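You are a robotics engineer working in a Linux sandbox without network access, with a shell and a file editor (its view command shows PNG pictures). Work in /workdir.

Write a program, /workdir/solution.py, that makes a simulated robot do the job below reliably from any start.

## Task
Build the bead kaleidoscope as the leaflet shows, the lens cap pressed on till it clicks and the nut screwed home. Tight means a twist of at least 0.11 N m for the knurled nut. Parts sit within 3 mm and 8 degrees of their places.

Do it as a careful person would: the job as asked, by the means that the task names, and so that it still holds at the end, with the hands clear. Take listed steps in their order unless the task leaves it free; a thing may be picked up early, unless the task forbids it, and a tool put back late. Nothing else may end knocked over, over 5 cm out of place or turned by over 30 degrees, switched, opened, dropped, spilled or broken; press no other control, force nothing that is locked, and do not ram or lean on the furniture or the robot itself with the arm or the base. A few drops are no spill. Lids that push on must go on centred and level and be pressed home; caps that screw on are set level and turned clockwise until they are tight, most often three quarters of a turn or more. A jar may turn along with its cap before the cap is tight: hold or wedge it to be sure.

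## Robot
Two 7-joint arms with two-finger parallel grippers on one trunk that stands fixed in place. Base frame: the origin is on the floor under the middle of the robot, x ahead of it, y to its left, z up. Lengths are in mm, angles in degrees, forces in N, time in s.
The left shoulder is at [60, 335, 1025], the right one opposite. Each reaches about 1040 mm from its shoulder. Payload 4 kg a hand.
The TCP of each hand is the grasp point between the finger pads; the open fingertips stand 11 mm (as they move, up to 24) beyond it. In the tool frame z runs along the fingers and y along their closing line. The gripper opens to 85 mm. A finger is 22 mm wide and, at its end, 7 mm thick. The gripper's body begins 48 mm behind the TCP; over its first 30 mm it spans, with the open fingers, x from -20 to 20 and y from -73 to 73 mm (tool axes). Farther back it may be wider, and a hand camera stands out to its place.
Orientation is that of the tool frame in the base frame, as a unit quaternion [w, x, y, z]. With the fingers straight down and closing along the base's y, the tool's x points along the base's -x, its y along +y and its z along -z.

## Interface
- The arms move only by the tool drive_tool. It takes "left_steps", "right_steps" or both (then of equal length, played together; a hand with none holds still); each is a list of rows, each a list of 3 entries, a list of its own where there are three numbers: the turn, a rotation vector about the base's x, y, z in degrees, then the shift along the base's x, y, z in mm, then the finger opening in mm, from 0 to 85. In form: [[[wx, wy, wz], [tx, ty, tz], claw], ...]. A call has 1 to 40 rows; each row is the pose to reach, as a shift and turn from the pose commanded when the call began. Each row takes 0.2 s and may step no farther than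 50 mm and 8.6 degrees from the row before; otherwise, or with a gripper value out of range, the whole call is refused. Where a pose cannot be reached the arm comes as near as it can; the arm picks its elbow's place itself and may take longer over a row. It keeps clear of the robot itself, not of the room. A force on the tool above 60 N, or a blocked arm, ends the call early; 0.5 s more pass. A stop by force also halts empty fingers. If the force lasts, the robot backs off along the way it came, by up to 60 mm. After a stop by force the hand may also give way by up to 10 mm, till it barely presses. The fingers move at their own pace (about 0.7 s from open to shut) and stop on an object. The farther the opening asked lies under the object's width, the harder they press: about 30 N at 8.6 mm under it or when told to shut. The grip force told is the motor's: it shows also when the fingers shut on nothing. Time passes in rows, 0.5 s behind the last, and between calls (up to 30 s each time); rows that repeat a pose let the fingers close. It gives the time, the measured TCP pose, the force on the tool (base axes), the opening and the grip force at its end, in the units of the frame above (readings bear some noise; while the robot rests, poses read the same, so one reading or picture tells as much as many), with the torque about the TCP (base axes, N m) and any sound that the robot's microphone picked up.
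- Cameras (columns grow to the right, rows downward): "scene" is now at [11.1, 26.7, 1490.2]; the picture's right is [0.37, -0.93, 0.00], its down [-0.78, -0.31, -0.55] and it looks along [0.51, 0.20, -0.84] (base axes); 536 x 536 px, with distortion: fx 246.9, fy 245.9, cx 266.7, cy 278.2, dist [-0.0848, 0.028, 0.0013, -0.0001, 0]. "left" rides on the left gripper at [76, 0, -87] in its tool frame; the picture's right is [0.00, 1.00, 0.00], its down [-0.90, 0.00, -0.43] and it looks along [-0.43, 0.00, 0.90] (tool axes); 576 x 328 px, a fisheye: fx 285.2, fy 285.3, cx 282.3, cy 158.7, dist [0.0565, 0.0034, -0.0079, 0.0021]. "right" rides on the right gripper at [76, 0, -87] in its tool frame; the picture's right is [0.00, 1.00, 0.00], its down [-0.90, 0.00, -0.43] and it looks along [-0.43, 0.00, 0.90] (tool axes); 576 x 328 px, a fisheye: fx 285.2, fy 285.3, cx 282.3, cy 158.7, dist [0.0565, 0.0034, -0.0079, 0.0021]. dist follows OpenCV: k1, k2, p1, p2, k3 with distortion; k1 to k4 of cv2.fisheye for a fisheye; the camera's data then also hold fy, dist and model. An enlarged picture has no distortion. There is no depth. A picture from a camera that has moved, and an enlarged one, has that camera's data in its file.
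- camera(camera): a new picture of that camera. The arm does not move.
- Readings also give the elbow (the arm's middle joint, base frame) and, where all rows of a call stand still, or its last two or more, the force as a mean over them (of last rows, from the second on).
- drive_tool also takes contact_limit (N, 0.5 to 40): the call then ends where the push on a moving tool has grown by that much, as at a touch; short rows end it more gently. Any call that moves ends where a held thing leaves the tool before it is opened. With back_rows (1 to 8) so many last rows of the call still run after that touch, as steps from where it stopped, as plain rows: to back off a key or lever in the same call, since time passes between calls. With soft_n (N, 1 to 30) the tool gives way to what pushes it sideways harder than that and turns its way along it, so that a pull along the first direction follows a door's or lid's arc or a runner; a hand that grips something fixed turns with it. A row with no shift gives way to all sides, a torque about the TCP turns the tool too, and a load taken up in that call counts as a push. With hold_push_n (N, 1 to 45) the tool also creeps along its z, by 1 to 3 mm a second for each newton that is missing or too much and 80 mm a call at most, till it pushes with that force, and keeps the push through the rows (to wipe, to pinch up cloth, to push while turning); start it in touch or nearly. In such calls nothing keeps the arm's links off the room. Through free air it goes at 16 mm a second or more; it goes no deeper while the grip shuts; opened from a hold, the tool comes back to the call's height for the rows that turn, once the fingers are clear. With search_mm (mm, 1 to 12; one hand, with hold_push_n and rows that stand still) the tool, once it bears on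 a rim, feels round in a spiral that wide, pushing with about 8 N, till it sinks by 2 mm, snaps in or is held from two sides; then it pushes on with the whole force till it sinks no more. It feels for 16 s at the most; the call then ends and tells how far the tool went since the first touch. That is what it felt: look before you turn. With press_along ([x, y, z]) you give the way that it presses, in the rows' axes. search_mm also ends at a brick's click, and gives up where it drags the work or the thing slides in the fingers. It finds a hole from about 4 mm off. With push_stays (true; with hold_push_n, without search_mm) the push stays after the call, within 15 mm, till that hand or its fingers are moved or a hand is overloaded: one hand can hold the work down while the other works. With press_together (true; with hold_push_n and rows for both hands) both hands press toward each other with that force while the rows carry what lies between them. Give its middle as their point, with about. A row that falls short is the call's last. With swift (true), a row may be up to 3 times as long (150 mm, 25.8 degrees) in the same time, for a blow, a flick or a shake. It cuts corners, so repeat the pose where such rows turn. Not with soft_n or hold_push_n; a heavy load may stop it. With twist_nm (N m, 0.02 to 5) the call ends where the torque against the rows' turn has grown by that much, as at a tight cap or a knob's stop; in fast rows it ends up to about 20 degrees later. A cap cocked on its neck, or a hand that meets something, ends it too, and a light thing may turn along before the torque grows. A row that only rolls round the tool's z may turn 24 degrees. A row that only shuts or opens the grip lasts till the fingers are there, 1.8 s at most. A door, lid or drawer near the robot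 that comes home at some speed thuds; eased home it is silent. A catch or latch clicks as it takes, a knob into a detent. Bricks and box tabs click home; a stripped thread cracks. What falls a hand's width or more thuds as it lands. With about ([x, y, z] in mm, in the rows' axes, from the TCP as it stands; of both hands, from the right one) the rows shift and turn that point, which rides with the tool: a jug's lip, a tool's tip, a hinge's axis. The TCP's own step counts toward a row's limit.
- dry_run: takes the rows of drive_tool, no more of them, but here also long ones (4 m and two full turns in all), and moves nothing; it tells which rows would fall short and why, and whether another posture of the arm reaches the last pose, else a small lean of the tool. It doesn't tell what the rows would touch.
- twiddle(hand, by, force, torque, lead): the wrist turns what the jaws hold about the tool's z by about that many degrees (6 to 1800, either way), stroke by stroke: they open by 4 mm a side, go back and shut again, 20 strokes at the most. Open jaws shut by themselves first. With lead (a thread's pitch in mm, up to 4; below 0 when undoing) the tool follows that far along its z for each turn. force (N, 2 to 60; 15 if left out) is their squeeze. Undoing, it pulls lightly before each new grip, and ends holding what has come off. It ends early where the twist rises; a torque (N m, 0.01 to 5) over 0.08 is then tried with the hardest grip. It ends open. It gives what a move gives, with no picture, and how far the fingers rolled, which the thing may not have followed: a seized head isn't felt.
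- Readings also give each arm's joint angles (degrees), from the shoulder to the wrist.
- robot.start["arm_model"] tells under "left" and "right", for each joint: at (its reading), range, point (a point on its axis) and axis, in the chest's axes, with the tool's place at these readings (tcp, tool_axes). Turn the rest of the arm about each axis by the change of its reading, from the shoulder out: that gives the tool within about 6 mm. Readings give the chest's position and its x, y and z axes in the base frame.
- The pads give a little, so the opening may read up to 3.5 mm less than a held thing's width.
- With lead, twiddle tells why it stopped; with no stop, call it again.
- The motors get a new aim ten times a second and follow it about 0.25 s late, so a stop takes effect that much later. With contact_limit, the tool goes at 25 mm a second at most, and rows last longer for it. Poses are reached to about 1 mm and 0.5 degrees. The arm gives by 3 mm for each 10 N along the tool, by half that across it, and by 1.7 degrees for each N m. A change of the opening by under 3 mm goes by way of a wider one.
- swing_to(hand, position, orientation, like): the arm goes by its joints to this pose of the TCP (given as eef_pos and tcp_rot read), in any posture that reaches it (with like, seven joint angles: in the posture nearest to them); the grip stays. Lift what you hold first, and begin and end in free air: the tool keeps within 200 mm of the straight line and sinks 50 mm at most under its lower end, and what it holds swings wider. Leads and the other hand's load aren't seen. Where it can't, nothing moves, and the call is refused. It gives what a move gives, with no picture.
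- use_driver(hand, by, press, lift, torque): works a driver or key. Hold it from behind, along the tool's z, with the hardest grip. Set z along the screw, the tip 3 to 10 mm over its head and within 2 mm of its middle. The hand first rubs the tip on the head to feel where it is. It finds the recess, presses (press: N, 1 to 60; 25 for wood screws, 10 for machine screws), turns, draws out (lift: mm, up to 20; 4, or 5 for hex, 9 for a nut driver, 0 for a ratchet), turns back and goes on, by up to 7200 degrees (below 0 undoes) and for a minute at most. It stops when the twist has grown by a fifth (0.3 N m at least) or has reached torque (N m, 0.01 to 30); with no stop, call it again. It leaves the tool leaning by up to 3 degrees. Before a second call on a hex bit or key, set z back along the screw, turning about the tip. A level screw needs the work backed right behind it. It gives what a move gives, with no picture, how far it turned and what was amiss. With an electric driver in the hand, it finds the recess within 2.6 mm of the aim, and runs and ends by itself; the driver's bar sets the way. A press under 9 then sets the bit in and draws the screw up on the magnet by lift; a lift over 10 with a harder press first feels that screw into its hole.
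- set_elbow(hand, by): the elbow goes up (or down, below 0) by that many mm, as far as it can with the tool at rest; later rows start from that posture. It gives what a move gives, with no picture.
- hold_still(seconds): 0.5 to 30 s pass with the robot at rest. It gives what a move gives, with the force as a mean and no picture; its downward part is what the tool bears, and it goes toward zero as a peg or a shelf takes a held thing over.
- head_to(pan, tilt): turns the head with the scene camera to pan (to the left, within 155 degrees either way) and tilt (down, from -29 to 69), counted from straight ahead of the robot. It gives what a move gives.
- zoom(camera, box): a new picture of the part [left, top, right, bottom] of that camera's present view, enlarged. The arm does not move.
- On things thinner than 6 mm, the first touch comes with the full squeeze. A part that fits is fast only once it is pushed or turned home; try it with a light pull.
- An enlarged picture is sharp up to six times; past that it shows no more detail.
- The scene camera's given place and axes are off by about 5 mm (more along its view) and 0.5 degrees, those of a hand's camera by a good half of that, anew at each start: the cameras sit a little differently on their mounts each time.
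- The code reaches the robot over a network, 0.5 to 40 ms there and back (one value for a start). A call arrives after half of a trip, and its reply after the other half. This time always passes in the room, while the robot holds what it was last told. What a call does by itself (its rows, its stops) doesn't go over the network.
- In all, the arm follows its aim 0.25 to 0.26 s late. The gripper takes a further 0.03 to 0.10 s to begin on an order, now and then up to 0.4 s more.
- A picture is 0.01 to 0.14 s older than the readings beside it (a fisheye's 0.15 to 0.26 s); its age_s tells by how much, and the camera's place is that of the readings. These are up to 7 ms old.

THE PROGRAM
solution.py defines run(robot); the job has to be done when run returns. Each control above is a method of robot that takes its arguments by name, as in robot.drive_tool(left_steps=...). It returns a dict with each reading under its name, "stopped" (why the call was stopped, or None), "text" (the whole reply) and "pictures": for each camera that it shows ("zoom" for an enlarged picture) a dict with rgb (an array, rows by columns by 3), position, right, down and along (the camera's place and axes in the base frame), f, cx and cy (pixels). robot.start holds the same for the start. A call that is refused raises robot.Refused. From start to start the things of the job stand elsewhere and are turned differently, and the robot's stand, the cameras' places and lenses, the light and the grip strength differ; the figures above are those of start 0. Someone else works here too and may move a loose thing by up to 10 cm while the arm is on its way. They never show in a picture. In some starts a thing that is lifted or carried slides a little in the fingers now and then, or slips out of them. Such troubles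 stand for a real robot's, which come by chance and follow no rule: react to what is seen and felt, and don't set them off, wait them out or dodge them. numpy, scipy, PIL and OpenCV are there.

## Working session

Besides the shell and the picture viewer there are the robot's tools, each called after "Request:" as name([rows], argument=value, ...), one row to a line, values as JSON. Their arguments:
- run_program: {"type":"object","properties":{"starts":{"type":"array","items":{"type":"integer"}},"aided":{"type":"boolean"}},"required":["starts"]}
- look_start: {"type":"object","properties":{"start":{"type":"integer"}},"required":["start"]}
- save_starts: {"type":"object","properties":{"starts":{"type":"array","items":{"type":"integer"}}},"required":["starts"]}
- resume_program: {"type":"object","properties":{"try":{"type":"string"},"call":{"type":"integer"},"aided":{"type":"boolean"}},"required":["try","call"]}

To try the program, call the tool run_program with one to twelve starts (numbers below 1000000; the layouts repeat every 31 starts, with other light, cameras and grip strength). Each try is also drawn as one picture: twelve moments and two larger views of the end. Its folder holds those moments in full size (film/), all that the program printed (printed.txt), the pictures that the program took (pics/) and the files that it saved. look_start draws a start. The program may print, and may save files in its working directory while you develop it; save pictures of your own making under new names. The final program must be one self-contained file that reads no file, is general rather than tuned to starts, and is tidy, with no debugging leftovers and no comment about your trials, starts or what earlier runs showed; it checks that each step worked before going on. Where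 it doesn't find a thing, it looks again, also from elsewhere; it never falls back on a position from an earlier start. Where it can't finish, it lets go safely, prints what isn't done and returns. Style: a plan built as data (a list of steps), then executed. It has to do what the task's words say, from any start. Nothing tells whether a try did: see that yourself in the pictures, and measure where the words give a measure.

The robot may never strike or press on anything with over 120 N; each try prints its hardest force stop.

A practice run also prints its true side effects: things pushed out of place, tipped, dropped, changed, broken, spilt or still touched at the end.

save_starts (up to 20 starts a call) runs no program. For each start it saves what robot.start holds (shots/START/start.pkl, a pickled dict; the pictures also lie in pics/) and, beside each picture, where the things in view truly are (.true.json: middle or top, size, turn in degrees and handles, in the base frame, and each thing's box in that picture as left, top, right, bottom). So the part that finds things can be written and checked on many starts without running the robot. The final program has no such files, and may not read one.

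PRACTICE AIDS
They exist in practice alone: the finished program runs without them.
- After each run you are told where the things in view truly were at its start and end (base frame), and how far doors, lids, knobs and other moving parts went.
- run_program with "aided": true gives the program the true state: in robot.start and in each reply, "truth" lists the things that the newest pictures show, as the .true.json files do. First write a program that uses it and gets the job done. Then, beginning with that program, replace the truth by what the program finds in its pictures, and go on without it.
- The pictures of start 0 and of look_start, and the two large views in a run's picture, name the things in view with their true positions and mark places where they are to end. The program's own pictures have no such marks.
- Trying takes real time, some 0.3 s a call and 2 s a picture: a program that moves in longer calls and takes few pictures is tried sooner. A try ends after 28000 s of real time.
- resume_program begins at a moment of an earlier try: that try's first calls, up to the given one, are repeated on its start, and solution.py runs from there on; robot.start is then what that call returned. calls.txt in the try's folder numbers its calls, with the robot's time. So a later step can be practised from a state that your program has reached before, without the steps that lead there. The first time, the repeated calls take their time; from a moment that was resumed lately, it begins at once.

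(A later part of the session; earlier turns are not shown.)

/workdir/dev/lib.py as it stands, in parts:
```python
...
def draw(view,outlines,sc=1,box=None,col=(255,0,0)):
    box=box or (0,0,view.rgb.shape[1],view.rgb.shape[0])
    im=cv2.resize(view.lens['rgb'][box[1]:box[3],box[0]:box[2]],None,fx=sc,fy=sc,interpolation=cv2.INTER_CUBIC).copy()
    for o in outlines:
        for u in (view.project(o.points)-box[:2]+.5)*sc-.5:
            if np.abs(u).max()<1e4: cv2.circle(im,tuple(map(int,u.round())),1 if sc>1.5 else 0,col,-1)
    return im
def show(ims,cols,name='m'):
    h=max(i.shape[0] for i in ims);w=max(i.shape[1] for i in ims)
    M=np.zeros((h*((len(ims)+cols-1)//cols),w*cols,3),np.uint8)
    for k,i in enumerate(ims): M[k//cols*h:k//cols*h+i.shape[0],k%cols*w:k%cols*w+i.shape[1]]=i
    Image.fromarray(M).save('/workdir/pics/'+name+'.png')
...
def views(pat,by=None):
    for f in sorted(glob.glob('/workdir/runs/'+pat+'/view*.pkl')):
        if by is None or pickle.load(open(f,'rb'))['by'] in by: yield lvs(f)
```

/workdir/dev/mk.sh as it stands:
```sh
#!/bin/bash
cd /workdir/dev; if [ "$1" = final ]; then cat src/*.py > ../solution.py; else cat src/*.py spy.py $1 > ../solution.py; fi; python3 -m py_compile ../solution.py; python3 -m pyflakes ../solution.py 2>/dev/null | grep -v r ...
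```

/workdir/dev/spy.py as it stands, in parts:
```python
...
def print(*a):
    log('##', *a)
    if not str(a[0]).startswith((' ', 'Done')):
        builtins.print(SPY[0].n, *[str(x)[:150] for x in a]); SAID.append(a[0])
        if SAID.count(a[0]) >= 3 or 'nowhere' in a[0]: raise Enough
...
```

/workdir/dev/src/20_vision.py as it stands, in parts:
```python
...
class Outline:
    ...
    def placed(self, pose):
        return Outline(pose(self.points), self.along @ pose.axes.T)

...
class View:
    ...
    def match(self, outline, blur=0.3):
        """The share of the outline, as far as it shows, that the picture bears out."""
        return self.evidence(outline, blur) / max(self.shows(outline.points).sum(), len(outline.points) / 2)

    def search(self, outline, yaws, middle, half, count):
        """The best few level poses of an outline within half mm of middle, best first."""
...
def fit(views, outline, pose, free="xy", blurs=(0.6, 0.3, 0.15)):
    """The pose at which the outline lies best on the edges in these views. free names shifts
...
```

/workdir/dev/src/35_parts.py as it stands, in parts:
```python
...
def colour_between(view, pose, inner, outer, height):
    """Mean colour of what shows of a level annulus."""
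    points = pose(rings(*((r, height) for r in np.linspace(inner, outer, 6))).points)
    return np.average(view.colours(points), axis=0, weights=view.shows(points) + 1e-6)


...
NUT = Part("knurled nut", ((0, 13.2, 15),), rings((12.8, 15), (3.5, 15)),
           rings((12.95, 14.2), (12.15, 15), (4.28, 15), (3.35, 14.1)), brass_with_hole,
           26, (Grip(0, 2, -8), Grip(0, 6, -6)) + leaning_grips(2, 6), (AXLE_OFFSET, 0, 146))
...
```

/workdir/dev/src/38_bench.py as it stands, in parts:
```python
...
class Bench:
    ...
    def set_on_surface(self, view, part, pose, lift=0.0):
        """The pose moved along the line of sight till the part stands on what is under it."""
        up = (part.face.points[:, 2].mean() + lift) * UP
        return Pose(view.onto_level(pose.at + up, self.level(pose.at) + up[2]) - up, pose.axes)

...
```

```bash
cd /workdir/dev; ./mk.sh; cat tr.sh; cat lib.py; cat ed.py; ls ../runs
```

```text
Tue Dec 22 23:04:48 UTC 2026
#!/bin/bash
# tr.sh RUN_startS [from] [to] [all]
f=/workdir/runs/$1/trace.txt
if [ -n "$4" ]; then awk -v a=${2:-0} -v b=${3:-9999} '$1>=a && $1<=b' $f | cut -c1-190; else grep -v "  \. [lr] \| view \|noted\|Done" $f | awk -v a=${2:-0} -v b=${3:-9999} '$1>=a && $1<=b' | cut -c1-150; fi
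import glob,os,json,pickle,sys,time
_d=os.path.dirname(os.path.abspath(__file__))
exec(''.join(open(f).read() for f in sorted(glob.glob(_d+'/src/*.py'))))
from PIL import Image
np.set_printoptions(precision=2,suppress=True,linewidth=170)
def load(path):
    p=json.load(open(path+'.json')); p={k:(np.array(v) if isinstance(v,list) else v) for k,v in p.items()}
    p['rgb']=np.array(Image.open(path+'.png').convert('RGB')); return p
def draw(view,outlines,sc=1,box=None,col=(255,0,0)):
    box=box or (0,0,view.rgb.shape[1],view.rgb.shape[0])
    im=cv2.resize(view.lens['rgb'][box[1]:box[3],box[0]:box[2]],None,fx=sc,fy=sc,interpolation=cv2.INTER_CUBIC).copy()
    for o in outlines:
        for u in (view.project(o.points)-box[:2]+.5)*sc-.5:
            if np.abs(u).max()<1e4: cv2.circle(im,tuple(map(int,u.round())),1 if sc>1.5 else 0,col,-1)
    return im
def show(ims,cols,name='m'):
    h=max(i.shape[0] for i in ims);w=max(i.shape[1] for i in ims)
    M=np.zeros((h*((len(ims)+cols-1)//cols),w*cols,3),np.uint8)
    for k,i in enumerate(ims): M[k//cols*h:k//cols*h+i.shape[0],k%cols*w:k%cols*w+i.shape[1]]=i
    Image.fromarray(M).save('/workdir/pics/'+name+'.png')
def lv(path):
    d=pickle.load(open(path,'rb')); p=dict(d['lens']); p['rgb']=cv2.imdecode(d['png'],1)
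    v=View(p,Pose(d['at'],d['axes'])); v.truth=d['truth']; v.tcp=Pose(*d['tcp']); v.width=d['width']; v.call=d.get('call'); [v.hide(v.tcp(f)) for f in finger_corners(v.width)]; return v
def true_pose(t):
    at=np.array([*t['centre'][:2],t['foot_top_z'][0]],float)
    if 'prism' in t['name']: at-=3.3*heading(t['yaw'])
    if 'tube' in t['name']: at-=1.85*heading(t['yaw'])
    return standing(at,t['yaw'])
PARTS={p.name:p for p in (TUBE,RING,*LOOSE_PARTS)}
NAMES = {TUBE: 'kaleidoscope tube', PRISM: 'mirror prism', CAP: 'lens cap', COLLAR: 'spacer collar', BLUE_WHEEL: 'blue bead wheel', RED_WHEEL: 'red bead wheel', NUT: 'knurled nut'}
def lvs(path):
    v=lv(path); d=pickle.load(open(path,'rb')); st=d['state']; v.by=d['by']; v.path=path
    v.bench=b=Bench(Pose(*st['board'])); b.fitted=[PARTS[n] for n in st['fitted']]; b.places={PARTS[n]:Pose(*x) for n,x in st['places'].items()}
    v.load=st['load'] and (PARTS[st['load'][0]],Pose(*st['load'][1:]))
    v.tp=lambda p: true_pose(v.truth[NAMES[p]]) if NAMES[p] in v.truth else None
    return v
def views(pat,by=None):
    for f in sorted(glob.glob('/workdir/runs/'+pat+'/view*.pkl')):
        if by is None or pickle.load(open(f,'rb'))['by'] in by: yield lvs(f)
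class F:
    def __init__(s,p): s.p='/workdir/dev/'+p; s.s=open(s.p).read()
    def sub(s,old,new):
        assert s.s.count(old)==1,(old,s.s.count(old)); s.s=s.s.replace(old,new); s.save()
    def rep(s,a,b,new):
        i=s.s.index(a); j=s.s.index(b,i) if b else len(s.s); s.s=s.s[:i]+new+s.s[j:]; s.save()
    def save(s): open(s.p,'w').write(s.s)
002_start0
003_start0
004_start0
005_start0
006_start0
007_start0
008_start0
010_start3
011_start10
011_start11
011_start12
011_start13
011_start14
011_start15
011_start17
011_start19
011_start5
011_start6
011_start7
011_start9
012_start0
012_start1
012_start2
012_start5
013_start0
013_start1
013_start5
013_start6
```

Request:
run_program(starts=[0,1,5,6], aided=true)

```text
start 0: the program ran to its end; ended at 418 s after 202 calls; force stops 0; side effects: none; picture: runs/014_start0/film.png
truly, at the start (base frame, mm): kaleidoscope tube middle [697.0, 292.0, 817.0], turned 35.0 degrees; mirror prism middle [635.0, 332.0, 778.0], turned 157.0 degrees; spacer collar middle [710.0, 368.0, 746.0], turned 74.0 degrees; blue bead wheel middle [823.0, 212.0, 747.0], turned 1.0 degrees; red bead wheel middle [741.0, 120.0, 747.0], turned -141.0 degrees; lens cap middle [590.0, 394.0, 745.0], turned 38.0 degrees; knurled nut middle [458.0, 442.0, 746.0], turned 115.0 degrees
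truly, at the end (base frame, mm): kaleidoscope tube middle [660.0, 224.0, 817.0], turned 16.0 degrees; mirror prism middle [655.0, 223.0, 798.0], turned 167.0 degrees; spacer collar middle [685.0, 231.0, 844.0], turned 88.0 degrees; blue bead wheel middle [685.0, 231.0, 859.0], turned -3.0 degrees; red bead wheel middle [685.0, 231.0, 876.0], turned -134.0 degrees; lens cap middle [658.0, 223.0, 836.0], turned 46.0 degrees; knurled nut middle [685.0, 231.0, 893.0], turned -169.0 degrees; blue bead board middle [663.0, 325.0, 742.0], turned -47.0 degrees
twist 0.17 wall 766

start 1: the program ran to its end; ended at 586 s after 311 calls; force stops 0; side effects: none; picture: runs/014_start1/film.png
truly, at the start (base frame, mm): kaleidoscope tube middle [730.0, 286.0, 817.0], turned -28.0 degrees; mirror prism middle [569.0, 420.0, 778.0], turned -25.0 degrees; spacer collar middle [774.0, 338.0, 746.0], turned 73.0 degrees; blue bead wheel middle [657.0, 218.0, 747.0], turned -147.0 degrees; red bead wheel middle [764.0, 124.0, 747.0], turned -174.0 degrees; lens cap middle [726.0, 398.0, 745.0], turned -71.0 degrees; knurled nut middle [676.0, 462.0, 746.0], turned -120.0 degrees; blue bead board middle [672.0, 311.0, 742.0], turned -45.0 degrees
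truly, at the end (base frame, mm): kaleidoscope tube middle [564.0, 308.0, 817.0], turned 24.0 degrees; mirror prism middle [565.0, 307.0, 798.0], turned -3.0 degrees; spacer collar middle [589.0, 319.0, 844.0], turned 93.0 degrees; blue bead wheel middle [589.0, 318.0, 859.0], turned -113.0 degrees; red bead wheel middle [589.0, 318.0, 876.0], turned -133.0 degrees; lens cap middle [563.0, 307.0, 836.0], turned -109.0 degrees; knurled nut middle [589.0, 318.0, 893.0], turned -107.0 degrees; blue bead board middle [672.0, 311.0, 742.0], turned -45.0 degrees
81 set the lens cap on the tube: the lens cap does not go into place
126 put the spacer collar on the axle: the left hand did not get through (stopped in row 2 (left hand): the held thing left the tool; the commanded pose i
183 put the red wheel on the axle: the left hand did not get through (stopped in row 3 (left hand): the held thing left the tool; the commanded pose is no
twist 0.18 wall 1067

start 5: the program ran to its end; ended at 340 s after 185 calls; force stops 0; side effects: none; picture: runs/014_start5/film.png
truly, at the start (base frame, mm): kaleidoscope tube middle [679.0, 403.0, 817.0], turned 121.0 degrees; mirror prism middle [596.0, 524.0, 778.0], turned -27.0 degrees; spacer collar middle [627.0, 499.0, 746.0], turned -26.0 degrees; blue bead wheel middle [842.0, 225.0, 747.0], turned -42.0 degrees; red bead wheel middle [782.0, 302.0, 747.0], turned -32.0 degrees; lens cap middle [603.0, 238.0, 745.0], turned 178.0 degrees; knurled nut middle [644.0, 173.0, 746.0], turned 159.0 degrees; blue bead board middle [667.0, 307.0, 742.0], turned -42.0 degrees; kaleidoscope leaflet middle [870.0, 536.0, 863.0], turned -44.0 degrees
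truly, at the end (base frame, mm): kaleidoscope tube middle [636.0, 364.0, 817.0], turned 25.0 degrees; mirror prism middle [638.0, 362.0, 798.0], turned -5.0 degrees; spacer collar middle [659.0, 375.0, 844.0], turned -48.0 degrees; blue bead wheel middle [660.0, 375.0, 859.0], turned -3.0 degrees; red bead wheel middle [660.0, 375.0, 876.0], turned -38.0 degrees; lens cap middle [634.0, 363.0, 836.0], turned 172.0 degrees; knurled nut middle [644.0, 173.0, 746.0], turned 159.0 degrees; blue bead board middle [667.0, 307.0, 742.0], turned -42.0 degrees
148 start the knurled nut on its thread: the knurled nut is not where it was seen
185 start the knurled nut on its thread: the knurled nut is nowhere to be seen
ABORTED
twist 0.00 wall 662

start 6: the program ran to its end; ended at 391 s after 202 calls; force stops 0; side effects: none; picture: runs/014_start6/film.png
truly, at the start (base frame, mm): kaleidoscope tube middle [584.0, 352.0, 817.0], turned 148.0 degrees; mirror prism middle [458.0, 325.0, 769.0], turned -128.0 degrees; spacer collar middle [542.0, 558.0, 746.0], turned -126.0 degrees; blue bead wheel middle [806.0, 255.0, 747.0], turned -45.0 degrees; red bead wheel middle [477.0, 418.0, 747.0], turned 13.0 degrees; lens cap middle [672.0, 454.0, 745.0], turned -71.0 degrees; knurled nut middle [663.0, 380.0, 746.0], turned 28.0 degrees
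truly, at the end (base frame, mm): kaleidoscope tube middle [582.0, 295.0, 817.0], turned 19.0 degrees; mirror prism middle [578.0, 291.0, 798.0], turned -131.0 degrees; spacer collar middle [607.0, 304.0, 844.0], turned -106.0 degrees; blue bead wheel middle [607.0, 303.0, 859.0], turned -4.0 degrees; red bead wheel middle [607.0, 304.0, 876.0], turned 52.0 degrees; lens cap middle [581.0, 294.0, 836.0], turned -80.0 degrees; knurled nut middle [646.0, 281.0, 746.0], turned 143.0 degrees; blue bead board middle [636.0, 347.0, 742.0], turned -45.0 degrees
161 start the knurled nut on its thread: the left hand did not get through (stopped in row 7 (left hand): the held thing left the tool; the commanded pose
178 start the knurled nut on its thread: the left hand did not get through (stopped in row 4 (left hand): the held thing left the tool; the commanded pose
188 start the knurled nut on its thread: there is no room to take hold of the knurled nut
199 start the knurled nut on its thread: there is no room to take hold of the knurled nut
202 start the knurled nut on its thread: there is no room to take hold of the knurled nut
ABORTED
twist 0.00 wall 731
```

```bash
cd /workdir/dev; for s in 1 5 6; do echo == $s; ./tr.sh 014_start$s; done
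```

```text
== 1
 14   36  101 TUBE [727.9 285.7 737.6] -27 (err, ([-0.4, -1.2, -1.4]), 1, tilt, 0)
 17   41  110 close tube [727.2 287.1 737.6] -27 (err, ([-1.2,  0.3, -1.4]), 1, tilt, 0)
 21   51  119 TOOK tube (pitch=15, low=84, cost=0), yaw=(332.8406201836783), opening=50.4) [-26.4   0.  106. ]
 29   62  137 TUBE [565.3 307.6 737.6] 24 (err, ([ 0. , -1.7, -1.4]), 0, tilt, 0)
 34   72  157 close mirror prism [565.2 421.  737.6] 95 (err, ([-0.9, -0.4, -1.4]), 0, tilt, 0)
 38   78  163 TOOK mirror prism (pitch=36, low=60, cost=0), yaw=(368.1392210096517), opening=35.8) [-44.9   3.3  73.8]
 41   83  175 load [-44.8   3.   73.9] moved [ 0.1 -0.3  0.1] [530.4 292.3 913.1] 114 (err, ([-0.3, -0. , -0.9]), -1, tilt, 0)
 41   83  175 seat [563.8 307.3 737.6] match 0.72 [563.8 307.3 737.6] 24 (err, ([-1.5, -1.9, -1.4]), 0, tilt, 0)
 44   95  187 lowered True height 41.2 (([563.7, 308.3, 780. ]), -5.0, 0) (([564.3, 308.2, 739. ]), 24.0, 0)
 48   99  199 SEATED mirror prism True [565.  307.4 737.6] 24 (err, ([ 0.7, -0.8, -1.4]), 0, tilt, 0) (([563.7, 308.2, 759. ]), -4.0, 0)
 53  110  223 close lens cap [725.9 397.5 737.6] 0 (err, ([-0.1, -0.5, -1.4]), , tilt, 0)
 57  116  229 TOOK lens cap (pitch=36, low=2, cost=0), yaw=(410.0), opening=57) [-10.6  -0.   24.9]
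 60  120  243 load [-10.6   0.5  25. ] moved [0.  0.5 0. ] [531.3 290.  912. ] -25 (err, ([ 0.3, -1. , -2. ]), , tilt, 0)
 60  120  243 seat [565.  307.9 737.6] match 0.85 [565.  307.9 737.6] 24 (err, ([ 0.6, -0.4, -1.4]), 0, tilt, 0)
 65  131  257 lowered False height 99.0 (([567., 309., 830.]), -105.0, 14) (([564.3, 308.2, 739. ]), 24.0, 0)
 68  133  270 load [-8.3  0.3 24.9] moved [ 0.5 -0.2  2.2] [532.1 292.9 911.8] -26 (err, ([ 0.1, -0.1,  4.8]), , tilt, 12)
 68  133  270 seat [563.6 306.7 737.6] match 0.79 [563.6 306.7 737.6] 24 (err, ([-0.7, -1.6, -1.4]), 0, tilt, 0)
 73  143  282 lowered False height 99.0 (([563., 306., 839.]), -110.0, 1) (([564.3, 308.2, 739. ]), 24.0, 0)
 76  146  292 load [-9.8  0.2 25. ] moved [-0.9 -0.1 -0.7] [527.7 290.6 912.3] -26 (err, ([-0.3, -0.4, -1.7]), , tilt, 1)
 76  146  292 seat [564.6 307.9 737.6] match 0.85 [564.6 307.9 737.6] 24 (err, ([ 0.3, -0.4, -1.4]), 0, tilt, 0)
 81  156  305 lowered False height 99.0 (([565., 309., 835.]), -110.0, 5) (([564.3, 308.3, 739. ]), 23.0, 1)
 81  156  305 ## set the lens cap on the tube: the lens cap does not go into place
 89  171  318 SEATED lens cap False [564.6 307.9 737.6] 24 (err, ([ 2.3,  0.6, -1.4]), 1, tilt, 0) (([566., 461., 739.]), -120.0, 0)
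 94  183  342 close lens cap [565.4 460.7 737.6] 0 (err, ([-0.6, -0.3, -1.4]), , tilt, 0)
 98  188  347 TOOK lens cap (pitch=36, low=2, cost=0), yaw=(370.0), opening=57) [-10.3   0.   24.2]
101  193  361 load [-9.1  0.4 25.1] moved [1.2 0.4 0.9] [532.3 293.2 912.6] 14 (err, ([-0.7, -0.8, -0.4]), , tilt, 1)
101  193  361 seat [562.6 306.6 737.6] match 0.87 [562.6 306.6 737.6] 24 (err, ([ 0.3, -0.6, -1.4]), 1, tilt, 0)
106  204  372 lowered True height 92.4 (([563., 307., 831.]), -109.0, 2) (([562.3, 307.3, 739. ]), 23.0, 0)
110  207  383 SEATED lens cap True [562.1 307.  737.6] 24 (err, ([-0.2, -0.3, -1.4]), 1, tilt, 0) (([563., 307., 831.]), -109.0, 0)
120  231  415 close spacer collar [773.1 337.8 737.6] 0 (err, ([-0.9, -0.2, -1.4]), , tilt, 0)
124  237  420 TOOK spacer collar (pitch=36, low=2, cost=0), yaw=(360.0), opening=29) [-10.1   0.   26.4]
126  240  422 ## put the spacer collar on the axle: the left hand did not get through (stopped in row 2 (left hand): the held thing left the tool; the
131  245  440 SEATED spacer collar False [562.1 307.  737.6] 24 (err, ([-0.2, -0.3, -1.4]), 1, tilt, 0) (([772., 328., 739.]), 64.0, 0)
140  262  480 close spacer collar [771.1 327.7 737.6] 0 (err, ([-0.9, -0.3, -1.4]), , tilt, 0)
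144  268  484 TOOK spacer collar (pitch=36, low=2, cost=0), yaw=(360.0), opening=29) [-10.5   0.   27.2]
147  272  495 load [-10.3   0.1  27.3] moved [0.2 0.1 0.1] [566.5 309.8 913. ] 24 (err, ([-0.5, -0.2, -2. ]), , tilt, 0)
147  272  495 seat [588.1 318.3 737.6] match 0.71 [562.  306.6 737.6] 24 (err, ([-0.3, -0.7, -1.4]), 1, tilt, 0)
150  284  507 lowered True height 97.6 (([589., 319., 837.]), 93.0, 0) (([562.3, 307.3, 739. ]), 23.0, 0)
154  287  517 SEATED spacer collar True [562.8 306.2 737.6] 24 (err, ([ 0.5, -1. , -1.4]), 1, tilt, 0) (([589., 319., 837.]), 93.0, 0)
159  299  539 close blue wheel [656.4 218.3 737.6] 0 (err, ([-0.6,  0.3, -1.4]), , tilt, 0)
163  304  543 TOOK blue wheel (pitch=36, low=8, cost=0), yaw=(350.0), opening=34) [-14.6   0.   32.5]
166  308  554 load [-14.3   0.6  32.7] moved [0.3 0.6 0.2] [526.9 289.5 912.1] 34 (err, ([-0.1, -0.5, -0.9]), , tilt, 0)
166  308  554 seat [588.8 318.  737.6] match 0.58 [562.7 306.3 737.6] 24 (err, ([ 0.4, -1. , -1.4]), 1, tilt, 0)
169  320  564 lowered True height 112.0 (([589., 318., 851.]), -113.0, 0) (([562.3, 307.3, 739. ]), 23.0, 0)
173  324  577 SEATED blue wheel True [562.5 306.7 737.6] 24 (err, ([ 0.3, -0.6, -1.4]), 1, tilt, 0) (([589., 319., 851.]), -113.0, 0)
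178  336  597 close red wheel [763.7 123.7 737.6] 0 (err, ([-0.3, -0.3, -1.4]), , tilt, 0)
182  342  602 TOOK red wheel (pitch=36, low=8, cost=0), yaw=(340.0), opening=34) [-13.9  -0.   31.9]
183  343  603 ## put the red wheel on the axle: the left hand did not get through (stopped in row 3 (left hand): the held thing left the tool; the com
191  354  623 SEATED red wheel False [562.5 306.7 737.6] 24 (err, ([ 0.3, -0.6, -1.4]), 1, tilt, 0) (([763., 124., 739.]), -177.0, 0)
202  372  674 close red wheel [762.8 123.9 737.6] 0 (err, ([-0.2, -0.1, -1.4]), , tilt, 0)
206  378  679 TOOK red wheel (pitch=36, low=8, cost=0), yaw=(340.0), opening=34) [-14.    0.   31.6]
209  382  692 load [-13.9   0.1  31.6] moved [0.  0.1 0. ] [526.2 290.2 912.7] 44 (err, ([-0.8, -0.8, -1.3]), , tilt, 0)
209  382  692 seat [587.9 318.3 737.6] match 0.74 [561.8 306.7 737.6] 24 (err, ([-0.5, -0.6, -1.4]), 1, tilt, 0)
212  391  705 lowered True height 128.7 (([588., 319., 868.]), -133.0, 0) (([562.3, 307.3, 739. ]), 23.0, 0)
216  395  718 SEATED red wheel True [562.5 306.3 737.6] 26 (err, ([ 0.2, -1. , -1.4]), 3, tilt, 0) (([588., 319., 868.]), -133.0, 0)
222  412  742 close knurled nut [675.6 463.3 737.6] 0 (err, ([-0.4,  1.3, -1.4]), , tilt, 0)
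226  418  748 TOOK knurled nut (pitch=0, low=6, cost=-6), yaw=(250.0), opening=42) [-0.1  0.  29.2]
230  427  764 load [-0.1  0.4 29.2] moved [ 0.   0.4 -0. ] [567.2 308.1 913.4] 135 (err, ([-0.8, -0.9, -1.6]), , tilt, 1)
230  427  764 seat [588.1 318.3 737.6] match 0.79 [562.3 305.9 737.6] 26 (err, ([ 0. , -1.4, -1.4]), 3, tilt, 0)
236  438  782 load [-0.   0.5 29.2] moved [ 0.  0. -0.] [567.5 308.2 913.1] 135 (err, ([-1.5, -0.8, -1.9]), , tilt, 1)
236  438  782 seat [588.1 318.3 737.6] match 0.79 [562.3 305.9 737.6] 26 (err, ([-0. , -1.3, -1.4]), 2, tilt, 0)
239  444  789 lowered True height 154.4 (([589., 319., 893.]), 16.0, 1) (([562.3, 307.3, 739. ]), 23.0, 0)
302  570 1046 twist 0.18333333333333335
310  584 1065 SEATED knurled nut True [562.8 305.5 737.6] 26 (err, ([ 0.5, -1.7, -1.4]), 2, tilt, 0) (([589., 318., 886.]), -107.0, 0)
== 5
 14   36  104 TUBE [680.5 400.9 738.6] 120 (err, ([ 0.5, -0.6, -0.4]), -1, tilt, 0)
 17   41  115 close tube [681.  401.1 738.6] 120 (err, ([ 1. , -0.3, -0.4]), -1, tilt, 0)
 21   51  123 TOOK tube (pitch=15, low=84, cost=0), yaw=(470.4368635953083), opening=50.4) [-26.6   0.  106.2]
 31   67  145 TUBE [633.5 363.7 738.6] 28 (err, ([ 0.2, -0.4, -0.4]), 0, tilt, 0)
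 36   78  168 close mirror prism [592.2 525.1 738.6] 92 (err, ([-0.9, -0.4, -0.4]), -1, tilt, 0)
 40   84  174 TOOK mirror prism (pitch=36, low=60, cost=0), yaw=(362.3123125894574), opening=35.8) [-45.5   3.3  73.2]
 43   89  185 load [-45.1   2.7  73.5] moved [ 0.4 -0.6  0.3] [602.9 345.7 912.6] 118 (err, ([ 0.2,  0.6, -0.4]), 0, tilt, 0)
 43   89  185 seat [633.4 363.5 738.6] match 0.83 [633.4 363.5 738.6] 28 (err, ([ 0. , -0.7, -0.4]), 0, tilt, 0)
 46  101  198 lowered True height 40.1 (([633.7, 362.1, 779. ]), -1.0, 0) (([633.4, 364.1, 739. ]), 28.0, 0)
 50  105  210 SEATED mirror prism True [633.6 363.1 738.6] 28 (err, ([ 0.2, -1. , -0.4]), 0, tilt, 0) (([634.7, 365.2, 759. ]), -4.0, 0)
 56  117  237 close lens cap [602.5 237.7 738.6] 0 (err, ([-0.5, -0.3, -0.4]), , tilt, 0)
 60  123  241 TOOK lens cap (pitch=36, low=2, cost=0), yaw=(390.0), opening=57) [-9.5 -0.  24.9]
 64  128  255 load [-9.6  0.2 24.9] moved [-0.1  0.2 -0.1] [599.1 345.5 913.8] -2 (err, ([ 0.1,  0.5, -0.2]), , tilt, 1)
 64  128  255 seat [633.4 363.6 738.6] match 0.88 [633.4 363.6 738.6] 28 (err, ([ 0. , -0.6, -0.4]), 0, tilt, 0)
 67  136  265 lowered True height 92.4 (([633., 364., 831.]), 175.0, 1) (([633.4, 364.1, 739. ]), 28.0, 0)
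 71  140  278 SEATED lens cap True [633.4 363.6 738.6] 27 (err, ([ 0.1, -0.6, -0.4]), -1, tilt, 0) (([633., 364., 831.]), 175.0, 0)
 83  167  313 close spacer collar [626.8 499.2 738.6] 0 (err, ([-0.2,  0.2, -0.4]), , tilt, 0)
 87  172  318 TOOK spacer collar (pitch=36, low=6, cost=2), yaw=(410.0), opening=29) [-11.    0.   29.8]
 90  176  328 load [-10.6  -0.1  30.1] moved [ 0.4 -0.1  0.3] [638.5 365.3 913.1] -23 (err, ([ 0.5,  0.3, -0.9]), , tilt, 1)
 90  176  329 seat [658.5 376.5 738.6] match 0.70 [633.1 363.4 738.6] 27 (err, ([-0.3, -0.8, -0.4]), -1, tilt, 0)
 95  191  347 lowered False height 98.0 (([659., 375., 837.]), -47.0, 1) (([633.3, 363.2, 739. ]), 26.0, 0)
 98  193  359 load [-10.6   0.3  30.1] moved [-0.   0.4 -0. ] [636.9 365.8 912.4] -23 (err, ([-0.1, -0.2, -0.6]), , tilt, 1)
 98  193  359 seat [659.5 375.7 738.6] match 0.72 [634.  362.6 738.6] 27 (err, ([ 0.7, -0.6, -0.4]), 1, tilt, 0)
101  204  371 lowered True height 98.0 (([659., 376., 837.]), -47.0, 1) (([634.3, 363.2, 739. ]), 26.0, 0)
105  208  383 SEATED spacer collar True [635.2 362.9 738.6] 26 (err, ([ 0.9, -0.2, -0.4]), 0, tilt, 0) (([659., 376., 837.]), -47.0, 0)
110  221  405 close blue wheel [841.4 224.9 738.6] 0 (err, ([-0.6, -0.1, -0.4]), , tilt, 0)
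114  227  409 TOOK blue wheel (pitch=36, low=8, cost=0), yaw=(350.0), opening=34) [-13.6  -0.   31.7]
117  231  421 load [-13.1   0.   32.1] moved [0.6 0.  0.4] [598.7 345.6 910.6] 36 (err, ([-0.3, -0.4, -0.4]), , tilt, 0)
117  231  421 seat [659.5 375.2 738.6] match 0.67 [633.8 362.4 738.6] 26 (err, ([-0.5, -0.8, -0.4]), 0, tilt, 0)
120  243  434 lowered True height 112.0 (([659., 375., 851.]), -5.0, 0) (([633.3, 363.2, 739. ]), 25.0, 0)
124  247  446 SEATED blue wheel True [634.5 362.8 738.6] 26 (err, ([ 0.2, -0.4, -0.4]), 1, tilt, 0) (([660., 375., 851.]), -3.0, 0)
129  258  467 close red wheel [781.3 301.6 738.6] 0 (err, ([-0.7, -0.4, -0.4]), , tilt, 0)
133  264  473 TOOK red wheel (pitch=36, low=8, cost=0), yaw=(390.0), opening=34) [-13.4  -0.   32.5]
136  268  485 load [-13.3  -0.2  32.6] moved [ 0.1 -0.2  0.1] [597.8 346.1 912.9] -4 (err, ([-0.2,  0.1, -0.1]), , tilt, 0)
136  268  485 seat [659.6 374.8 738.6] match 0.77 [633.9 362.3 738.6] 26 (err, ([-0.5, -1. , -0.4]), 1, tilt, 0)
139  277  494 lowered True height 129.0 (([660., 375., 868.]), -37.0, 1) (([634.3, 363.2, 739. ]), 25.0, 0)
143  281  506 SEATED red wheel True [634.2 362.4 738.6] 26 (err, ([-0.1, -0.8, -0.4]), 1, tilt, 0) (([660., 375., 868.]), -38.0, 0)
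148  294  528 ## start the knurled nut on its thread: the knurled nut is not where it was seen
185  340  662 ## start the knurled nut on its thread: the knurled nut is nowhere to be seen
== 6
 14   39  105 TUBE [585.4 351.1 740.4] 149 (err, ([-0.2,  0. ,  1.4]), 1, tilt, 0)
 17   44  116 close tube [585.2 351.3 740.4] 149 (err, ([-0.4,  0.3,  1.4]), 1, tilt, 0)
 21   54  124 TOOK tube (pitch=15, low=84, cost=0), yaw=(468.6425680512199), opening=50.4) [-26.4  -0.  105.9]
 29   70  146 TUBE [588.7 291.3 740.4] 20 (err, ([0.4, 0.9, 1.4]), 0, tilt, 0)
 34   80  169 close mirror prism [461.  327.6 731.4] 112 (err, ([ 1. , -0.1,  1.4]), 0, tilt, 0)
 38   86  173 TOOK mirror prism (pitch=25, low=60, cost=1), yaw=(382.0906975336519), opening=35.8) [-32.7   3.3  79.8]
 41   90  184 load [-32.7   3.1  79.8] moved [-0.  -0.2 -0. ] [553.8 279.2 915.2] 110 (err, ([0.7, 0.7, 1.2]), 0, tilt, 0)
 41   90  184 seat [588.  292.1 740.4] match 0.74 [588.  292.1 740.4] 20 (err, ([-0.3,  1.8,  1.4]), 0, tilt, 0)
 44  102  199 lowered True height 39.0 (([587.1, 290.5, 778. ]), -130.0, 1) (([588.3, 290.4, 739. ]), 20.0, 0)
 48  106  210 SEATED mirror prism True [588.  291.8 740.4] 20 (err, ([-0.3,  1.5,  1.4]), 0, tilt, 0) (([588.1, 291.6, 759. ]), -129.0, 0)
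 53  118  237 close lens cap [672.5 454.8 740.4] 0 (err, ([0.5, 0.8, 1.4]), , tilt, 0)
 57  123  241 TOOK lens cap (pitch=36, low=2, cost=0), yaw=(390.0), opening=57) [-11.2  -0.   24.6]
 60  127  256 load [-11.2  -0.4  24.6] moved [-0.  -0.4 -0. ] [552.4 279.7 915.3] -10 (err, ([0.4, 0.7, 0.3]), , tilt, 0)
 60  127  256 seat [588.9 291.5 740.4] match 0.85 [588.9 291.5 740.4] 20 (err, ([0.7, 1.1, 1.4]), 0, tilt, 0)
 65  138  271 lowered False height 99.0 (([589., 291., 831.]), -82.0, 7) (([588.3, 291.4, 739. ]), 19.0, 0)
 68  140  283 load [-15.6  -0.1  29.8] moved [-3.9  0.3  4.6] [551.1 279.6 907.9] -10 (err, ([0.1, 0.6, 2.9]), , tilt, 7)
 68  140  284 seat [581.3 294.4 740.4] match 0.60 [581.3 294.4 740.4] 20 (err, ([1. , 1. , 1.4]), 2, tilt, 0)
 71  148  291 lowered True height 93.5 (([581., 294., 831.]), -82.0, 7) (([580.2, 293.4, 739. ]), 18.0, 0)
 75  152  303 SEATED lens cap True [581.9 295.  740.4] 19 (err, ([1.7, 1.5, 1.4]), 1, tilt, 0) (([581., 294., 831.]), -82.0, 7)
 85  179  338 close spacer collar [542.8 558.3 740.4] 0 (err, ([0.8, 0.3, 1.4]), , tilt, 0)
 89  184  341 TOOK spacer collar (pitch=36, low=2, cost=0), yaw=(360.0), opening=29) [-9.9  0.  26.2]
 92  189  354 load [-10.1  -0.1  26. ] moved [-0.2 -0.1 -0.1] [585.9 297.7 913.9] 19 (err, ([-0.1,  0.7,  1.9]), , tilt, 0)
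 92  189  354 seat [606.9 302.8 740.4] match 0.71 [579.8 293.6 740.4] 19 (err, ([-0.5,  0.2,  1.4]), 1, tilt, 0)
 95  200  366 lowered True height 98.1 (([606., 303., 837.]), -106.0, 0) (([580.3, 294.4, 739. ]), 19.0, 0)
 99  204  377 SEATED spacer collar True [580.7 294.7 740.4] 20 (err, ([0.4, 0.3, 1.4]), 1, tilt, 0) (([606., 303., 837.]), -106.0, 0)
104  216  399 close blue wheel [806.1 254.7 740.4] 0 (err, ([ 0.1, -0.3,  1.4]), , tilt, 0)
108  222  403 TOOK blue wheel (pitch=36, low=8, cost=0), yaw=(350.0), opening=34) [-14.5   0.   32.5]
111  226  414 load [-14.8  -0.1  34.1] moved [-0.4 -0.1  1.6] [544.  280.9 914.4] 29 (err, ([-0. , -0.1,  1.4]), , tilt, 1)
111  226  414 seat [606.4 303.7 740.4] match 0.62 [579.5 294.1 740.4] 20 (err, ([-0.8, -0.3,  1.4]), 1, tilt, 0)
114  238  428 lowered False height 110.5 (([606., 303., 850.]), -4.0, 1) (([580.3, 294.4, 739. ]), 19.0, 0)
117  240  438 load [-14.9  -0.   34.1] moved [-0.  0. -0.] [543.  281.1 916.3] 29 (err, ([0. , 0.1, 1.3]), , tilt, 1)
117  240  438 seat [606.7 303.7 740.4] match 0.63 [579.8 294.1 740.4] 20 (err, ([-0.5, -0.3,  1.4]), 1, tilt, 0)
120  252  451 lowered False height 110.4 (([607., 303., 850.]), -4.0, 1) (([580.3, 294.4, 739. ]), 19.0, 0)
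123  254  461 load [-14.9  -0.1  34.1] moved [-0.  -0.1 -0. ] [542.3 279.9 915.9] 29 (err, ([0.3, 0.9, 0.9]), , tilt, 1)
123  254  461 seat [606.9 303.9 740.4] match 0.62 [580.  294.2 740.4] 20 (err, ([-0.3, -0.2,  1.4]), 1, tilt, 0)
126  266  476 lowered True height 110.6 (([608., 303., 850.]), -4.0, 1) (([580.3, 294.4, 739. ]), 19.0, 0)
130  270  489 SEATED blue wheel True [580.5 294.3 740.4] 19 (err, ([ 0.3, -0.1,  1.4]), 0, tilt, 0) (([608., 303., 851.]), -4.0, 0)
135  283  510 close red wheel [477.5 418.4 740.4] 0 (err, ([0.5, 0.4, 1.4]), , tilt, 0)
139  288  515 TOOK red wheel (pitch=36, low=8, cost=0), yaw=(340.0), opening=34) [-13.7   0.   31.6]
142  293  528 load [-14.7  -0.2  32.8] moved [-0.9 -0.2  1.2] [542.  280.4 913.4] 39 (err, ([0. , 0.4, 0.4]), , tilt, 0)
142  293  528 seat [606.7 304.  740.4] match 0.75 [579.7 294.5 740.4] 19 (err, ([-0.6,  0.1,  1.4]), 0, tilt, 0)
145  303  537 lowered True height 127.6 (([607., 304., 868.]), 52.0, 0) (([580.3, 294.4, 739. ]), 19.0, 0)
151  313  552 SEATED red wheel True [579.5 294.2 740.4] 21 (err, ([-0.7, -0.2,  1.4]), 2, tilt, 0) (([607., 304., 868.]), 52.0, 0)
156  324  573 close knurled nut [664.2 381.2 740.4] 0 (err, ([1.2, 1.2, 1.4]), , tilt, 0)
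160  330  578 TOOK knurled nut (pitch=0, low=2, cost=-8), yaw=(390.0), opening=42) [-0.4  0.  26.2]
161  332  580 ## start the knurled nut on its thread: the left hand did not get through (stopped in row 7 (left hand): the held thing left the tool; t
172  353  622 close knurled nut [667.6 349.2 740.4] 0 (err, ([0.6, 0.2, 1.4]), , tilt, 180)
176  359  626 TOOK knurled nut (pitch=25, low=2, cost=1), yaw=(270.0), opening=42) [-8.   0.  28.2]
178  362  630 ## start the knurled nut on its thread: the left hand did not get through (stopped in row 4 (left hand): the held thing left the tool; t
188  376  671 ## start the knurled nut on its thread: there is no room to take hold of the knurled nut
199  388  721 ## start the knurled nut on its thread: there is no room to take hold of the knurled nut
202  391  731 ## start the knurled nut on its thread: there is no room to take hold of the knurled nut
```

```bash
cd /workdir/dev; ls ../runs/014_start1 | head -20 | tr '\n' ' '; echo; sed -n 55,58p ../runs/014_start1/calls.txt | cut -c1-400; ./tr.sh 014_start1 56 81 all | cut -c1-150; ./tr.sh 014_start6 60 65 all | cut -c1-150;  ./tr.sh 014_start6 111 114 all | cut -c1-150; ./tr.sh 014_start5 91 95 all | cut -c1-150
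```

```text
calls.txt film film.png pics printed.txt solution.py trace.txt view000.pkl view001.pkl view002.pkl view003.pkl view004.pkl view005.pkl view006.pkl view007.pkl view008.pkl view009.pkl view010.pkl view011.pkl view012.pkl 
55 113.5 s drive_tool
56 114.8 s drive_tool
57 116.1 s drive_tool
58 118.0 s drive_tool
 56  115  227  . l 2 [722.8, 392.0, 764.0] F [-0.3, 0.3, -0.5] Tz -0.03 w 41.4 j [ 18  57  18  85  40  26 -95]  
 57  116  229  . l 4 [723.2, 391.8, 774.0] F [0.2, 0.1, -1.3] Tz 0.02 w 41.4 j [ 18  56  17  85  40  27 -94]  
 57  116  229 TOOK lens cap (pitch=36, low=2, cost=0), yaw=(410.0), opening=57) [-10.6  -0.   24.9]
 58  118  231  . l 7 [723.0, 391.4, 943.5] F [-0.4, -0.4, -0.5] Tz 0.0 w 41.4 j [ 13  41   9  78  35  46 -79]  
 59  120  235  . l 9 [525.6, 287.9, 938.4] F [0.2, 0.3, -0.8] Tz -0.04 w 41.1 j [ 33  16  14 124  57  24 -94]  
 60  120  243 view 13 line_up
 60  120  243 load [-10.6   0.5  25. ] moved [0.  0.5 0. ] [531.3 290.  912. ] -25 (err, ([ 0.3, -1. , -2. ]), , tilt, 0)
 60  120  243 seat [565.  307.9 737.6] match 0.85 [565.  307.9 737.6] 24 (err, ([ 0.6, -0.4, -1.4]), 0, tilt, 0)
 61  122  245  . l 5 [560.8, 305.9, 936.7] F [-0.4, -0.5, -0.2] Tz -0.01 w 41.1 j [ 27  19  14 119  54  22 -87]  
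 62  126  248  . l 4 (conta, 3) [559.8, 305.7, 872.7] F [0.2, 0.8, -0.3] Tz -0.02 w 41.1 j [  43   31   36  124   71    5 -110]  
 63  128  252  . l 14 (conta, 3) [560.2, 305.2, 863.6] F [-0.5, -0.2, 0.2] Tz 0.0 w 41.1 j [  47   34   42  124   72    0 -112] in row 8 (left hand): 
 64  129  254  . l 8 (conta, 5) [560.5, 305.2, 863.2] F [-0.2, -0.3, -0.8] Tz -0.01 w 41.1 j [  47   34   42  124   71    0 -112] in row 4 (left hand)
 65  131  257  . l 8 (conta, 9) [560.3, 306.1, 860.1] F [0.3, 0.0, -0.3] Tz 0.02 w 41.1 j [  49   36   46  125   70   -3 -111] in row 6 (left hand): t
 65  131  257 lowered False height 99.0 (([567., 309., 830.]), -105.0, 14) (([564.3, 308.2, 739. ]), 24.0, 0)
 66  132  258  . l 4 [559.6, 305.2, 941.6] F [0.8, -0.7, 0.0] Tz -0.01 w 40.7 j [ 27  19  14 119  51  22 -84]  
 67  133  259  . l 3 [524.8, 290.1, 936.8] F [-0.1, -0.2, 0.0] Tz -0.02 w 40.7 j [ 35  16  17 124  58  23 -94]  
 68  133  269 view 14 line_up
 68  133  270 load [-8.3  0.3 24.9] moved [ 0.5 -0.2  2.2] [532.1 292.9 911.8] -26 (err, ([ 0.1, -0.1,  4.8]), , tilt, 12)
 68  133  270 seat [563.6 306.7 737.6] match 0.79 [563.6 306.7 737.6] 24 (err, ([-0.7, -1.6, -1.4]), 0, tilt, 0)
 69  135  272  . l 4 [556.4, 304.0, 936.0] F [-0.6, -0.6, 0.0] Tz 0.02 w 40.7 j [ 28  19  15 120  52  21 -86]  
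 70  138  275  . l 4 (conta, 3) [556.8, 303.2, 871.9] F [-0.6, 0.6, 0.4] Tz 0.05 w 40.7 j [  43   31   36  124   69    5 -108]  
 71  140  277  . l 14 (conta, 3) [557.3, 303.5, 867.2] F [-0.4, -0.3, 0.5] Tz 0.01 w 40.7 j [  45   32   39  125   70    2 -109] in row 6 (left hand):
 72  141  279  . l 11 (conta, 5) [557.0, 303.6, 866.3] F [0.8, 0.3, 0.1] Tz -0.02 w 40.7 j [  45   32   40  125   70    2 -109] in row 4 (left hand): 
 73  143  282  . l 11 (conta, 9) [556.4, 303.3, 862.7] F [0.4, 0.5, 1.0] Tz -0.01 w 40.7 j [  47   34   43  125   69    0 -109] in row 6 (left hand): 
 73  143  282 lowered False height 99.0 (([563., 306., 839.]), -110.0, 1) (([564.3, 308.2, 739. ]), 24.0, 0)
 74  144  284  . l 4 [556.1, 302.7, 942.7] F [0.1, 0.2, 0.2] Tz 0.01 w 40.7 j [ 28  18  15 119  50  22 -84]  
 75  146  285  . l 3 [521.6, 288.1, 938.4] F [-0.7, 0.7, -1.0] Tz 0.03 w 40.7 j [ 35  16  18 124  56  23 -92]  
 76  146  292 view 15 line_up
 76  146  292 load [-9.8  0.2 25. ] moved [-0.9 -0.1 -0.7] [527.7 290.6 912.3] -26 (err, ([-0.3, -0.4, -1.7]), , tilt, 1)
 76  146  292 seat [564.6 307.9 737.6] match 0.85 [564.6 307.9 737.6] 24 (err, ([ 0.3, -0.4, -1.4]), 0, tilt, 0)
 77  148  294  . l 5 [558.9, 305.8, 935.9] F [-1.2, -1.1, -0.7] Tz 0.03 w 40.7 j [ 29  19  16 119  52  21 -85]  
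 78  151  297  . l 4 (conta, 3) [558.6, 305.9, 871.8] F [0.0, -0.9, 0.1] Tz -0.01 w 40.7 j [  43   31   37  124   66    4 -104]  
 79  153  301  . l 14 (conta, 3) [558.3, 305.2, 861.9] F [-0.8, -0.7, -1.5] Tz -0.01 w 40.7 j [  46   34   42  125   66    0 -106] in row 9 (left hand
 80  154  303  . l 7 (conta, 5) [558.6, 305.2, 861.8] F [-1.0, 0.2, 0.5] Tz 0.01 w 40.7 j [  47   34   42  125   66    0 -106] in row 3 (left hand): t
 81  156  305  . l 7 (conta, 9) [558.4, 305.8, 860.8] F [-1.2, 0.2, 0.3] Tz 0.01 w 40.7 j [  47   34   43  125   66   -1 -106] in row 5 (left hand): t
 81  156  305 lowered False height 99.0 (([565., 309., 835.]), -110.0, 5) (([564.3, 308.3, 739. ]), 23.0, 1)
 81  156  305 ## set the lens cap on the tube: the lens cap does not go into place
 60  127  256 view 13 line_up
 60  127  256 load [-11.2  -0.4  24.6] moved [-0.  -0.4 -0. ] [552.4 279.7 915.3] -10 (err, ([0.4, 0.7, 0.3]), , tilt, 0)
 60  127  256 seat [588.9 291.5 740.4] match 0.85 [588.9 291.5 740.4] 20 (err, ([0.7, 1.1, 1.4]), 0, tilt, 0)
 61  129  259  . l 5 [583.9, 290.7, 939.5] F [0.2, -0.6, 0.0] Tz 0.0 w 40.8 j [ 10  21  -8 115  62  26 -89]  
 62  133  262  . l 4 (conta, 3) [584.5, 290.0, 875.6] F [0.5, -0.2, -0.5] Tz 0.0 w 40.6 j [  23   29    9  120   83   16 -114]  
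 63  134  265  . l 14 (conta, 3) [584.4, 290.8, 872.4] F [-0.2, 0.0, 0.4] Tz -0.05 w 40.6 j [  23   29   10  120   85   15 -116] in row 5 (left hand):
 64  136  267  . l 12 (conta, 5) [584.9, 290.2, 870.6] F [0.6, -0.7, 0.0] Tz -0.02 w 40.0 j [  23   30   10  120   86   15 -118] in row 5 (left hand):
 65  138  271  . l 11 (conta, 9) [584.9, 289.9, 866.6] F [0.5, -1.2, 0.3] Tz 0.0 w 40.0 j [  24   30   11  120   90   14 -122] in row 8 (left hand): t
 65  138  271 lowered False height 99.0 (([589., 291., 831.]), -82.0, 7) (([588.3, 291.4, 739. ]), 19.0, 0)
111  226  414 view 22 line_up
111  226  414 load [-14.8  -0.1  34.1] moved [-0.4 -0.1  1.6] [544.  280.9 914.4] 29 (err, ([-0. , -0.1,  1.4]), , tilt, 1)
111  226  414 seat [606.4 303.7 740.4] match 0.62 [579.5 294.1 740.4] 20 (err, ([-0.8, -0.3,  1.4]), 1, tilt, 0)
112  229  417  . l 7 [598.4, 300.4, 949.2] F [0.5, -0.2, -0.2] Tz 0.0 w 17.2 j [ 43  24  40 114   9  16 -38]  
113  230  419  . l 2 (conta, 3) [598.0, 301.3, 943.1] F [-0.2, -0.3, -1.6] Tz 0.01 w 17.2 j [ 43  25  39 114   8  14 -38]  
114  238  428  . l 37 (conta, 3) [598.9, 301.0, 887.2] F [-0.6, 0.0, 2.9] Tz 0.0 w 17.2 j [ 40  32  37 118   6   5 -39]  
114  238  428 lowered False height 110.5 (([606., 303., 850.]), -4.0, 1) (([580.3, 294.4, 739. ]), 19.0, 0)
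 91  178  330  . l 3 [650.5, 370.5, 940.5] F [-0.5, -0.6, 0.0] Tz -0.02 w 12.5 j [ 14  28  13 104  36  21 -63]  
 92  179  332  . l 2 (conta, 3) [649.8, 370.3, 935.1] F [-0.2, 0.8, -0.7] Tz -0.02 w 12.5 j [ 15  28  14 105  37  20 -64]  
 93  181  334  . l 40 (conta, 3) [650.3, 371.3, 924.7] F [0.8, -0.1, 1.1] Tz -0.02 w 12.5 j [ 16  29  15 106  37  18 -65] in row 7 (left hand): the fo
 94  183  336  . l 39 (conta, 5) [650.4, 371.3, 924.4] F [0.1, 1.1, 1.9] Tz 0.01 w 12.5 j [ 16  29  16 106  38  18 -65] in row 5 (left hand): the forc
 95  191  347  . l 39 (conta, 9) [650.5, 371.2, 867.1] F [0.8, 1.0, 5.9] Tz 0.01 w 12.5 j [ 23  37  25 109  39   7 -72]  
 95  191  347 lowered False height 98.0 (([659., 375., 837.]), -47.0, 1) (([633.3, 363.2, 739. ]), 26.0, 0)
```

```bash
cd /workdir/dev; cat > t7.py <<'E'
from lib import *
vs=[v for v in views('014_start5') if 144<=v.call<=150]
ims=[]
for v in vs:
    print(v.path[-11:],v.by,v.call)
    tp=v.tp(NUT)
    if v.by=='look_closely':
        g=v.bench.places[NUT]; print(g.at,tp.at)
        for pose in v.search(NUT.face,NUT.yaws,g.at,10,4):
            pose=v.bench.set_on_surface(v,NUT,pose)
            print(pose.at,NUT.looks(v,pose),colour_between(v,pose,6,11,15),colour_between(v,pose,0,2,15),v.match(NUT.face.placed(fit([v],NUT.face,pose,'xy',(0.6,))),.5))
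        print(v.match(NUT.face.placed(tp),.5))
    ims.append(cv2.resize(draw(v,[NUT.face.placed(tp)] if v.by=='look_closely' else []),(500,500)))
show(ims,3)
E
python3 t7.py
```

```text
view028.pkl overlook 145
view029.pkl look_closely 148
[643.02 171.65 738.62] [644. 173. 739.]
[644.37 172.55 738.62] False [247.9  252.56 220.13] [47.32 27.38  0.77] 0.8982968
[635.37 175.25 738.62] False [181.19 171.15 153.29] [247.68 252.91 243.83] 0.20110819
[650.22 167.6  738.62] False [151.83 142.57 107.42] [247.73 252.24 186.71] 0.21130659
[641.22 165.35 738.62] False [185.92 167.76 125.74] [247.73 252.74 214.55] 0.08330622
0.88272876
```

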